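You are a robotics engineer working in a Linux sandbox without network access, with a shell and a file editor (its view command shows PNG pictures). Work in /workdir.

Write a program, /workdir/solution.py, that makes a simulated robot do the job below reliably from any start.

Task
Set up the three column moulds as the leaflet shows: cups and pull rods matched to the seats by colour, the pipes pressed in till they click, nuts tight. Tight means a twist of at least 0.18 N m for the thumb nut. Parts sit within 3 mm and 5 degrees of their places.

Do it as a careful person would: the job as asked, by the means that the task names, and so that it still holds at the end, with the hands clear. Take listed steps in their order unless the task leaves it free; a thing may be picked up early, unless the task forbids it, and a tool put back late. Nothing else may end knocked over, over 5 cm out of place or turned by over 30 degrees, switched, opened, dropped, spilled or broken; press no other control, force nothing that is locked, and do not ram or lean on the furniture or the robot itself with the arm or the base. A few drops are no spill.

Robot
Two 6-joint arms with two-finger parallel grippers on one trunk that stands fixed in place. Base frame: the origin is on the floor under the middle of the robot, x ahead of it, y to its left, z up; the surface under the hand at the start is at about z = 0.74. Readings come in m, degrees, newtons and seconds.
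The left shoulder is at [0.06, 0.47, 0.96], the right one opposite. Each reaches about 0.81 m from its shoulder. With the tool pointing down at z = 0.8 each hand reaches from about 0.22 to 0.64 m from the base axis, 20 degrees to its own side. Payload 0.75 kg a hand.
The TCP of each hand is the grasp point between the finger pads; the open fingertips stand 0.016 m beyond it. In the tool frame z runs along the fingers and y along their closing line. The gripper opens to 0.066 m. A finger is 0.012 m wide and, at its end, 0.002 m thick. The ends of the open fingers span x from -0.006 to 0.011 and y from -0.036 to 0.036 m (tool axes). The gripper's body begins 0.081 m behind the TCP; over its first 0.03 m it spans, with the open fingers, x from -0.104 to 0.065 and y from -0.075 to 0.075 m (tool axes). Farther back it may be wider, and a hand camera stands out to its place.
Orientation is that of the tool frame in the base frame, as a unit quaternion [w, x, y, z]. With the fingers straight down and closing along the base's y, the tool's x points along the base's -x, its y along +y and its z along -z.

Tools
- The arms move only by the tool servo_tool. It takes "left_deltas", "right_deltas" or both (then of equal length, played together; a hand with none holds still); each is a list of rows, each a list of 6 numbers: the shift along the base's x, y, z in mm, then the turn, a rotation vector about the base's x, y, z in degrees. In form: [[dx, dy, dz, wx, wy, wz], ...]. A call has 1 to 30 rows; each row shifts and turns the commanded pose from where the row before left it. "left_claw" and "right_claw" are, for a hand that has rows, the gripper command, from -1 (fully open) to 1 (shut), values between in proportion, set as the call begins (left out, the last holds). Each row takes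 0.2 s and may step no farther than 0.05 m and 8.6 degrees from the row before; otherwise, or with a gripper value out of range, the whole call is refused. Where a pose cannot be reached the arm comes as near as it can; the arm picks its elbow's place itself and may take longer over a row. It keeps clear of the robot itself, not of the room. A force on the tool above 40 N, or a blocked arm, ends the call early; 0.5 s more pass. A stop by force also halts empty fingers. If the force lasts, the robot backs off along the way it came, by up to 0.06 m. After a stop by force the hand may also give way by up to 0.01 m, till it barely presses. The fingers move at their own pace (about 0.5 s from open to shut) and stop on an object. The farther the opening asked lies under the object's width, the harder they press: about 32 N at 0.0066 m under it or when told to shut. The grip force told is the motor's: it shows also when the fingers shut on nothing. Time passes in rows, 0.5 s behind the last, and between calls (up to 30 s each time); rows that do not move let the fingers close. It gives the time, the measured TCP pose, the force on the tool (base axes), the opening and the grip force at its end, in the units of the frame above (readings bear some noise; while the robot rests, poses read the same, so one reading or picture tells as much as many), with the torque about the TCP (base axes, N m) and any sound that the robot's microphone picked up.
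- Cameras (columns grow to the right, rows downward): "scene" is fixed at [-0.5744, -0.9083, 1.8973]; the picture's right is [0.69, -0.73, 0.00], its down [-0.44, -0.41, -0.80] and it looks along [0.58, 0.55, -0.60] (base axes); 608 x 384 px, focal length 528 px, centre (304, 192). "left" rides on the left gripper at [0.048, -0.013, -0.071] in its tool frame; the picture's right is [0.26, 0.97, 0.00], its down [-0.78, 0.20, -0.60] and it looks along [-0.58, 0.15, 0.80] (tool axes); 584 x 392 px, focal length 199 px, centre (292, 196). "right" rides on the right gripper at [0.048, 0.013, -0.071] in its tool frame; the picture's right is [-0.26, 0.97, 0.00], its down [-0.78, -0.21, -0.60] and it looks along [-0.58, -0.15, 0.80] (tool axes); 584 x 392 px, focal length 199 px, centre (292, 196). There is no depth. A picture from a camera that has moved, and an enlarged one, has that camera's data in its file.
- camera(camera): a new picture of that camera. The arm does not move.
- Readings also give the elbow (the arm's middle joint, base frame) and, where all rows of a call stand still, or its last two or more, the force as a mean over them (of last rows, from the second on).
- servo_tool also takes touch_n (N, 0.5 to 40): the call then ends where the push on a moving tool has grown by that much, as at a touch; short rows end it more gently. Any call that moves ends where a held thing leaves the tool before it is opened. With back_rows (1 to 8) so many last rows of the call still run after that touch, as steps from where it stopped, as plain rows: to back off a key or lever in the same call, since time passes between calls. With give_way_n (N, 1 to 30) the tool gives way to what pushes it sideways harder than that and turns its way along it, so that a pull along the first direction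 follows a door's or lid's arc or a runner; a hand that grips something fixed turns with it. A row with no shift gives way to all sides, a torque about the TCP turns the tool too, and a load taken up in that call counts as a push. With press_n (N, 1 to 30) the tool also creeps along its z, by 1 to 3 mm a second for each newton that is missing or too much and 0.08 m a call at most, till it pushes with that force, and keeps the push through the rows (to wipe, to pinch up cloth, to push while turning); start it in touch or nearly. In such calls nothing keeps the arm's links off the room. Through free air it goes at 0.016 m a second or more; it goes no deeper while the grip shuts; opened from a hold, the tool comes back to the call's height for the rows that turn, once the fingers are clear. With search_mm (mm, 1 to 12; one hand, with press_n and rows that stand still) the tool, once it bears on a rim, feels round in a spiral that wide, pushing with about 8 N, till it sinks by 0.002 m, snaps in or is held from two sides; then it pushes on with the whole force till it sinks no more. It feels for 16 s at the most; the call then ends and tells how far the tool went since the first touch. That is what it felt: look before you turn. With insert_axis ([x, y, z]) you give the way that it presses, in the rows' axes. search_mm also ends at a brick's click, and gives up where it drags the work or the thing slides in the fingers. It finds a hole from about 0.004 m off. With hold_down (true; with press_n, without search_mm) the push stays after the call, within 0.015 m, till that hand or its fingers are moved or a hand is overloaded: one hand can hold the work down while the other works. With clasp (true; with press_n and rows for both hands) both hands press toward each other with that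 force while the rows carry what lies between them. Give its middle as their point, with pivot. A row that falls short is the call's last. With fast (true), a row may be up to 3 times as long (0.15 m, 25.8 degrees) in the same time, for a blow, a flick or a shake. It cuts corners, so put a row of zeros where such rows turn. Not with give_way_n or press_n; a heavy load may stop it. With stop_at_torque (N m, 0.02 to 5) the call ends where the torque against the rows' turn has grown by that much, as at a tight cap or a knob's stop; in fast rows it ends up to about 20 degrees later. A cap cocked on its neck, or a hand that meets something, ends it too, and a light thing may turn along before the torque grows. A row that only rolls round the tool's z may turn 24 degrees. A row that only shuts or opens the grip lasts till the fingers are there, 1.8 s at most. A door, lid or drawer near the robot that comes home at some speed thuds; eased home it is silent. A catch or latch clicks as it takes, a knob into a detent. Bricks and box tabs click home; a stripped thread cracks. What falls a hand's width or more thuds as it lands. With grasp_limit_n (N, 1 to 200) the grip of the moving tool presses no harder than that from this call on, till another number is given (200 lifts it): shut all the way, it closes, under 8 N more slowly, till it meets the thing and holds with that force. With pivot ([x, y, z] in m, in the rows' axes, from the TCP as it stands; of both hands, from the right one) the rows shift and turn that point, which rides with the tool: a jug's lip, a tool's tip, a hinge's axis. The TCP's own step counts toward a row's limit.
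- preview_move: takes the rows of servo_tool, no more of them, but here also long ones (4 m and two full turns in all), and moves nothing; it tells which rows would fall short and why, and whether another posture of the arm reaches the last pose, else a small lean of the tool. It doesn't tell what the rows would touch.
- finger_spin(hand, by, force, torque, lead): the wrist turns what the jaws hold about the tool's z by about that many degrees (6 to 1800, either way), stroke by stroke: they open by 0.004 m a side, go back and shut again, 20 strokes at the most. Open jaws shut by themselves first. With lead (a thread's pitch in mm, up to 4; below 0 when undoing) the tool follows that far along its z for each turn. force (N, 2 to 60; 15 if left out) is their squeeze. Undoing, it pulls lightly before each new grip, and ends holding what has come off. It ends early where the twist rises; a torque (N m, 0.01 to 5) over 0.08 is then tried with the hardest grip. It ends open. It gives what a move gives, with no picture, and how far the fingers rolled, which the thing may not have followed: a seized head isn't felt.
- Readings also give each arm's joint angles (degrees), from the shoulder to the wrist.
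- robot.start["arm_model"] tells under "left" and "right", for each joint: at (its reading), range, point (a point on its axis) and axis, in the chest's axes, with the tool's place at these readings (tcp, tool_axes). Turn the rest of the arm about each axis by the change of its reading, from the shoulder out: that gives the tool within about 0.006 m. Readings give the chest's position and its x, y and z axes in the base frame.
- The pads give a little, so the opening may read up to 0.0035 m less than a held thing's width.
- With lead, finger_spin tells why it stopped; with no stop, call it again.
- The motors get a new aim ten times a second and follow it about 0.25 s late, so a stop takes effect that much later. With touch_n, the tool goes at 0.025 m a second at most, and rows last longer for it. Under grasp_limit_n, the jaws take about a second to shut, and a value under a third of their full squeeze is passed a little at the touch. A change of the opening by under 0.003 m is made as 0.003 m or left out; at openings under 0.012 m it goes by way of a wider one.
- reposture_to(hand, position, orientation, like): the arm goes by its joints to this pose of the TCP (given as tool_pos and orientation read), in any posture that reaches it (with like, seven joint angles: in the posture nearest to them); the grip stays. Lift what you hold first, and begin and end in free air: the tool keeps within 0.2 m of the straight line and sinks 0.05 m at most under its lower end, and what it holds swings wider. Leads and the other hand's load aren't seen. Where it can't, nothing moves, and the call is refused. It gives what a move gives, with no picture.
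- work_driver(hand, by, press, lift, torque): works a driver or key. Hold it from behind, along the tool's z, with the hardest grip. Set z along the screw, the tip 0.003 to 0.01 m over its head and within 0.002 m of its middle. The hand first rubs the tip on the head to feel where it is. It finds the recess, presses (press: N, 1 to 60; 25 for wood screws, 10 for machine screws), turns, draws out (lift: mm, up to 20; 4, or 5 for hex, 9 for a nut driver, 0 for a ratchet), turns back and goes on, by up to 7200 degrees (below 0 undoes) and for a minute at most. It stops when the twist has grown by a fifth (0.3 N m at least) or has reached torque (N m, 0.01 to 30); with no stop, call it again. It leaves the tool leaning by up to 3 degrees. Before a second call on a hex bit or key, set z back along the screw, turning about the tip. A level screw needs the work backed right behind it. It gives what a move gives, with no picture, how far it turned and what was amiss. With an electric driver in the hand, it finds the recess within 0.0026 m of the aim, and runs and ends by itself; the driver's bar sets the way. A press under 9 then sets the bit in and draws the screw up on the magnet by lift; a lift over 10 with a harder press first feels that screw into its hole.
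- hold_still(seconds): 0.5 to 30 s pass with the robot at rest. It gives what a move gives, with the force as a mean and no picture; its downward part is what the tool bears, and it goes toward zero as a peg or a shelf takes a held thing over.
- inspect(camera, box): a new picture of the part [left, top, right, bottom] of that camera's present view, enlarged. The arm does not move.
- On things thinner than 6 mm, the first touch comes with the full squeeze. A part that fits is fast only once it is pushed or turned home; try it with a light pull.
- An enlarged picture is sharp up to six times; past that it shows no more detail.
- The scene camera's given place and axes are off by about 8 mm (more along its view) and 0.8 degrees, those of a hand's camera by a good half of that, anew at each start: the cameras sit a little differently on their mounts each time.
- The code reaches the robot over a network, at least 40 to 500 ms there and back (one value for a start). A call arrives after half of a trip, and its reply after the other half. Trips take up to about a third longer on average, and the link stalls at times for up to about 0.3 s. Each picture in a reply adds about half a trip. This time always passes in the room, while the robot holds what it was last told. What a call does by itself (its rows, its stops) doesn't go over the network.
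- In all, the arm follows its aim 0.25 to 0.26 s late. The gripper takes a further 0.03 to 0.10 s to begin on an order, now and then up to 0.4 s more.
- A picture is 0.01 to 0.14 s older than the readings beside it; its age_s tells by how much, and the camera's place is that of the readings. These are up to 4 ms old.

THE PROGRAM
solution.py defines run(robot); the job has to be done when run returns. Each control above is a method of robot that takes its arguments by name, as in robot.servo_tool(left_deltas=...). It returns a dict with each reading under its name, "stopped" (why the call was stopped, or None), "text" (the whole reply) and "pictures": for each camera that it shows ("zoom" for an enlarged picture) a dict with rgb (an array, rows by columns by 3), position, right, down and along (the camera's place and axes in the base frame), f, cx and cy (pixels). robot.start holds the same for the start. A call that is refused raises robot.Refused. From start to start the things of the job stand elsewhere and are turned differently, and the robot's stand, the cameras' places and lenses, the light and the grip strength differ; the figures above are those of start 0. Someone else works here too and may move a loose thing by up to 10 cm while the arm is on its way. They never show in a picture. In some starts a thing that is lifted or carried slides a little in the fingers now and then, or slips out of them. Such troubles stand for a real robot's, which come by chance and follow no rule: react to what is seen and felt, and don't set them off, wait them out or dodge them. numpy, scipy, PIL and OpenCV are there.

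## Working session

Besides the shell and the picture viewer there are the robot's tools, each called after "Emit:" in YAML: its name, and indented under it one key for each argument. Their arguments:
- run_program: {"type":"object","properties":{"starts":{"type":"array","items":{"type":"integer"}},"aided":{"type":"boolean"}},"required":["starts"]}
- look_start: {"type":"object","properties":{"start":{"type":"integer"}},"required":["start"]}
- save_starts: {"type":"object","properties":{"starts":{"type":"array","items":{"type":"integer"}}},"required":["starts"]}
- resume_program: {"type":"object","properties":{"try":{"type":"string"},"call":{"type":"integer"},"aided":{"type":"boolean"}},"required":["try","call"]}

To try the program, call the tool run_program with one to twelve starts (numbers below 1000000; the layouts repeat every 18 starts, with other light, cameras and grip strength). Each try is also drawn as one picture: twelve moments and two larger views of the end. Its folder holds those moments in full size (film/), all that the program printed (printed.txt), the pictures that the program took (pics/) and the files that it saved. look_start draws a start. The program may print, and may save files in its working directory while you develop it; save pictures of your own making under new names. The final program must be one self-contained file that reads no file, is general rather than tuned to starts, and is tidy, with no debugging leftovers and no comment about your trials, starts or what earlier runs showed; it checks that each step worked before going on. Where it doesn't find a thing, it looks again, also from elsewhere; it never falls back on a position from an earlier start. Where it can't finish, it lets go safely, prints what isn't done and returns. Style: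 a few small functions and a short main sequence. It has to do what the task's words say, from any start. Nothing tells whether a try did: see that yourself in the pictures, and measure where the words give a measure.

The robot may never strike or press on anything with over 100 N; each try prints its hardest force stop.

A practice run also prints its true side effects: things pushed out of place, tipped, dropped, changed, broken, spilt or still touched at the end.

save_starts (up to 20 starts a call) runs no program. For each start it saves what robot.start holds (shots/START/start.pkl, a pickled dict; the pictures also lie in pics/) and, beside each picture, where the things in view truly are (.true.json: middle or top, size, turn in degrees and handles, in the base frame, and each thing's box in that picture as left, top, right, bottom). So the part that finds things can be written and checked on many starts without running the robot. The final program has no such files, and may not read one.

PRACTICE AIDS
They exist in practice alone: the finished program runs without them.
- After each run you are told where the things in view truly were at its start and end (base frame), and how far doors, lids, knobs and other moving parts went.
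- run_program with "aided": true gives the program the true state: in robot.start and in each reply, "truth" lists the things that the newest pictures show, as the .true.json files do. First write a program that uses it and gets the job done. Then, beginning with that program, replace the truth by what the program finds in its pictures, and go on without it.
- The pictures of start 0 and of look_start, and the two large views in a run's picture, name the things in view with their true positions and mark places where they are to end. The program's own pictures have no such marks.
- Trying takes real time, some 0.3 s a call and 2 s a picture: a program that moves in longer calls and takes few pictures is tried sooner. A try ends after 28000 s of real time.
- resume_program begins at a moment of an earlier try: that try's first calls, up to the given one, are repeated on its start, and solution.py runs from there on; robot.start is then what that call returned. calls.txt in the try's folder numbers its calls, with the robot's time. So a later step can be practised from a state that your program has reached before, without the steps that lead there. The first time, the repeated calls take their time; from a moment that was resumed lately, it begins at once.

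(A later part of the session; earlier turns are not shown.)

View /workdir/tmp/a.png

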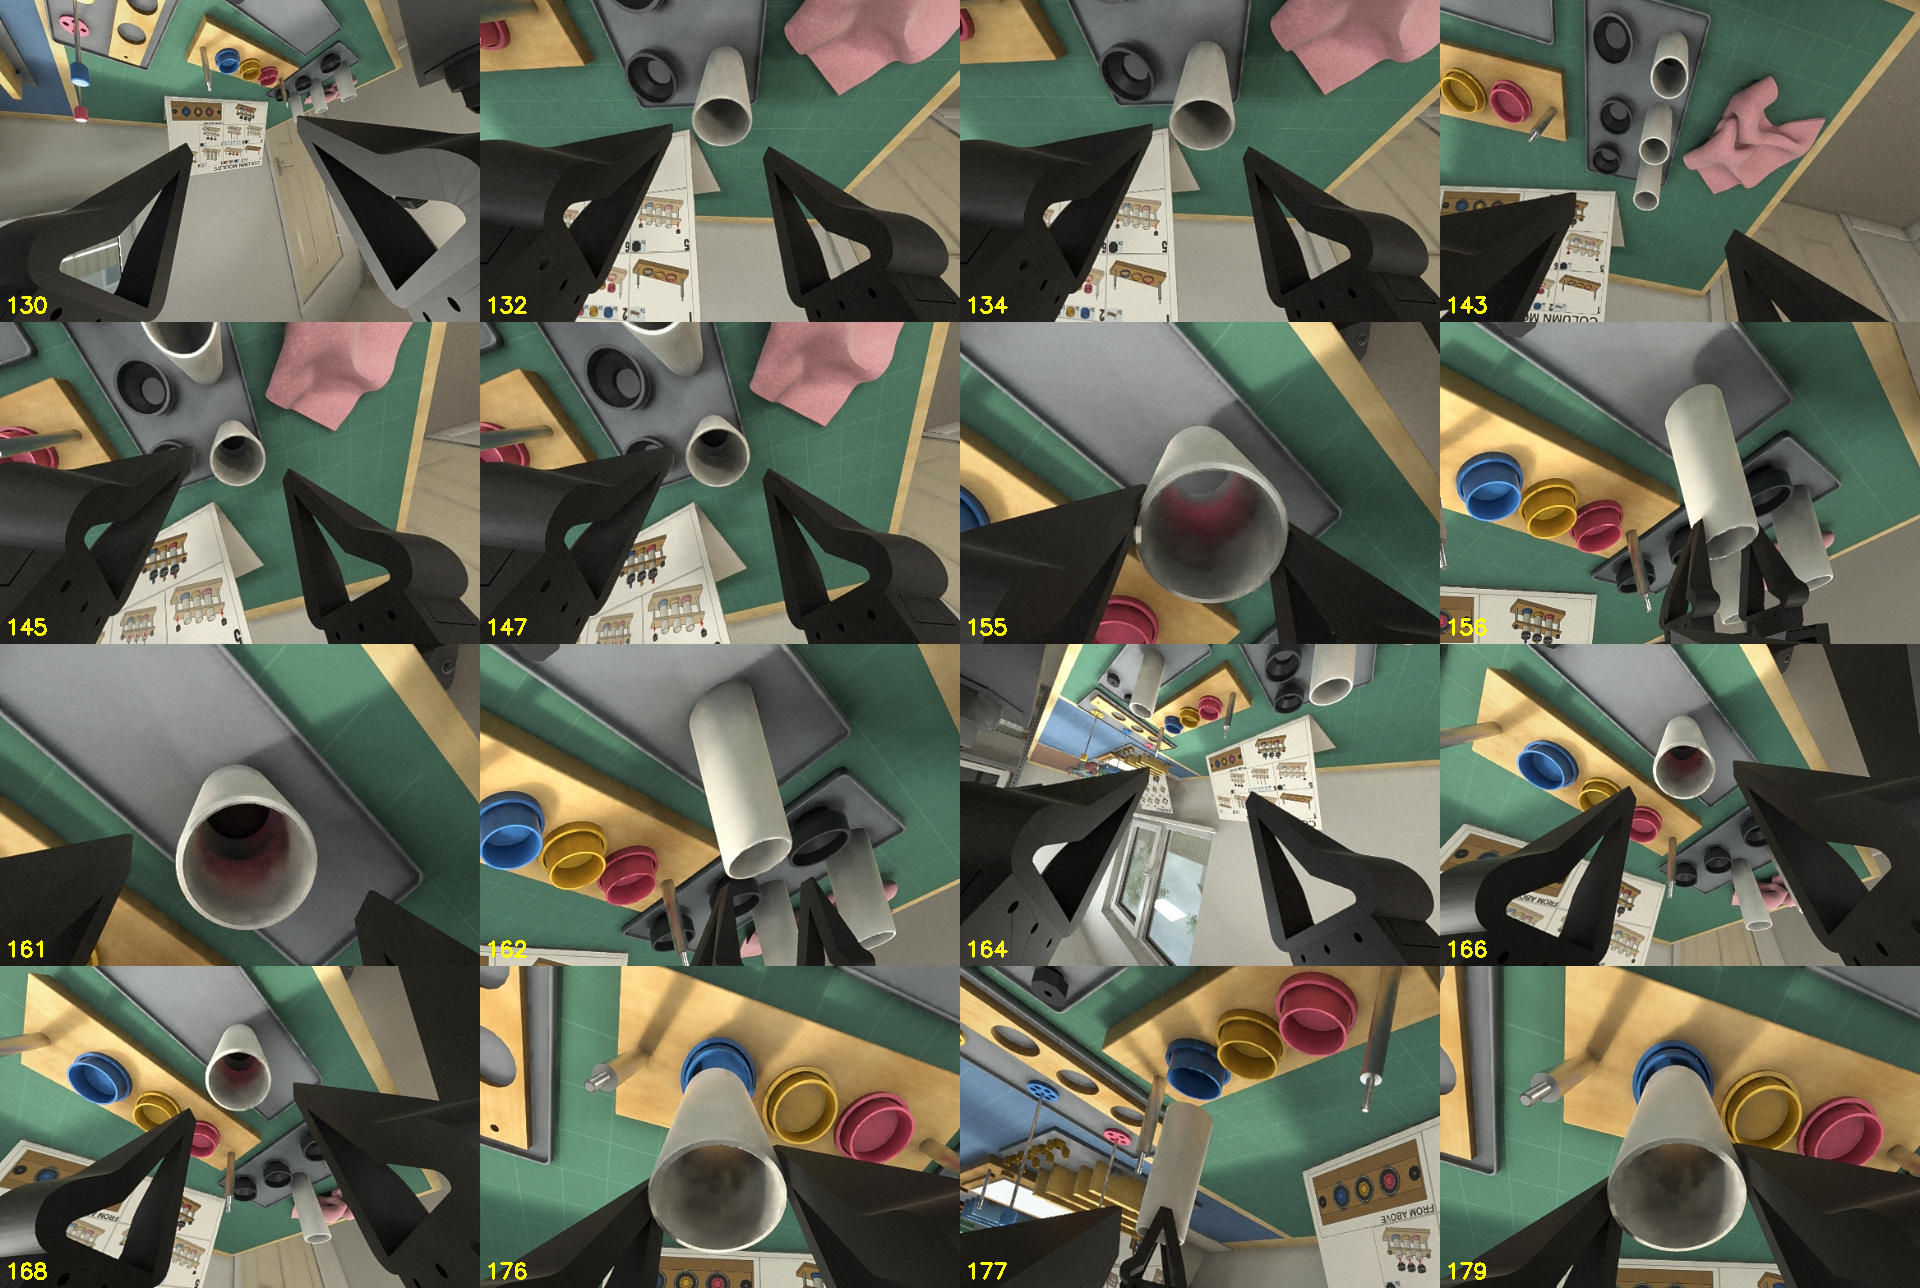

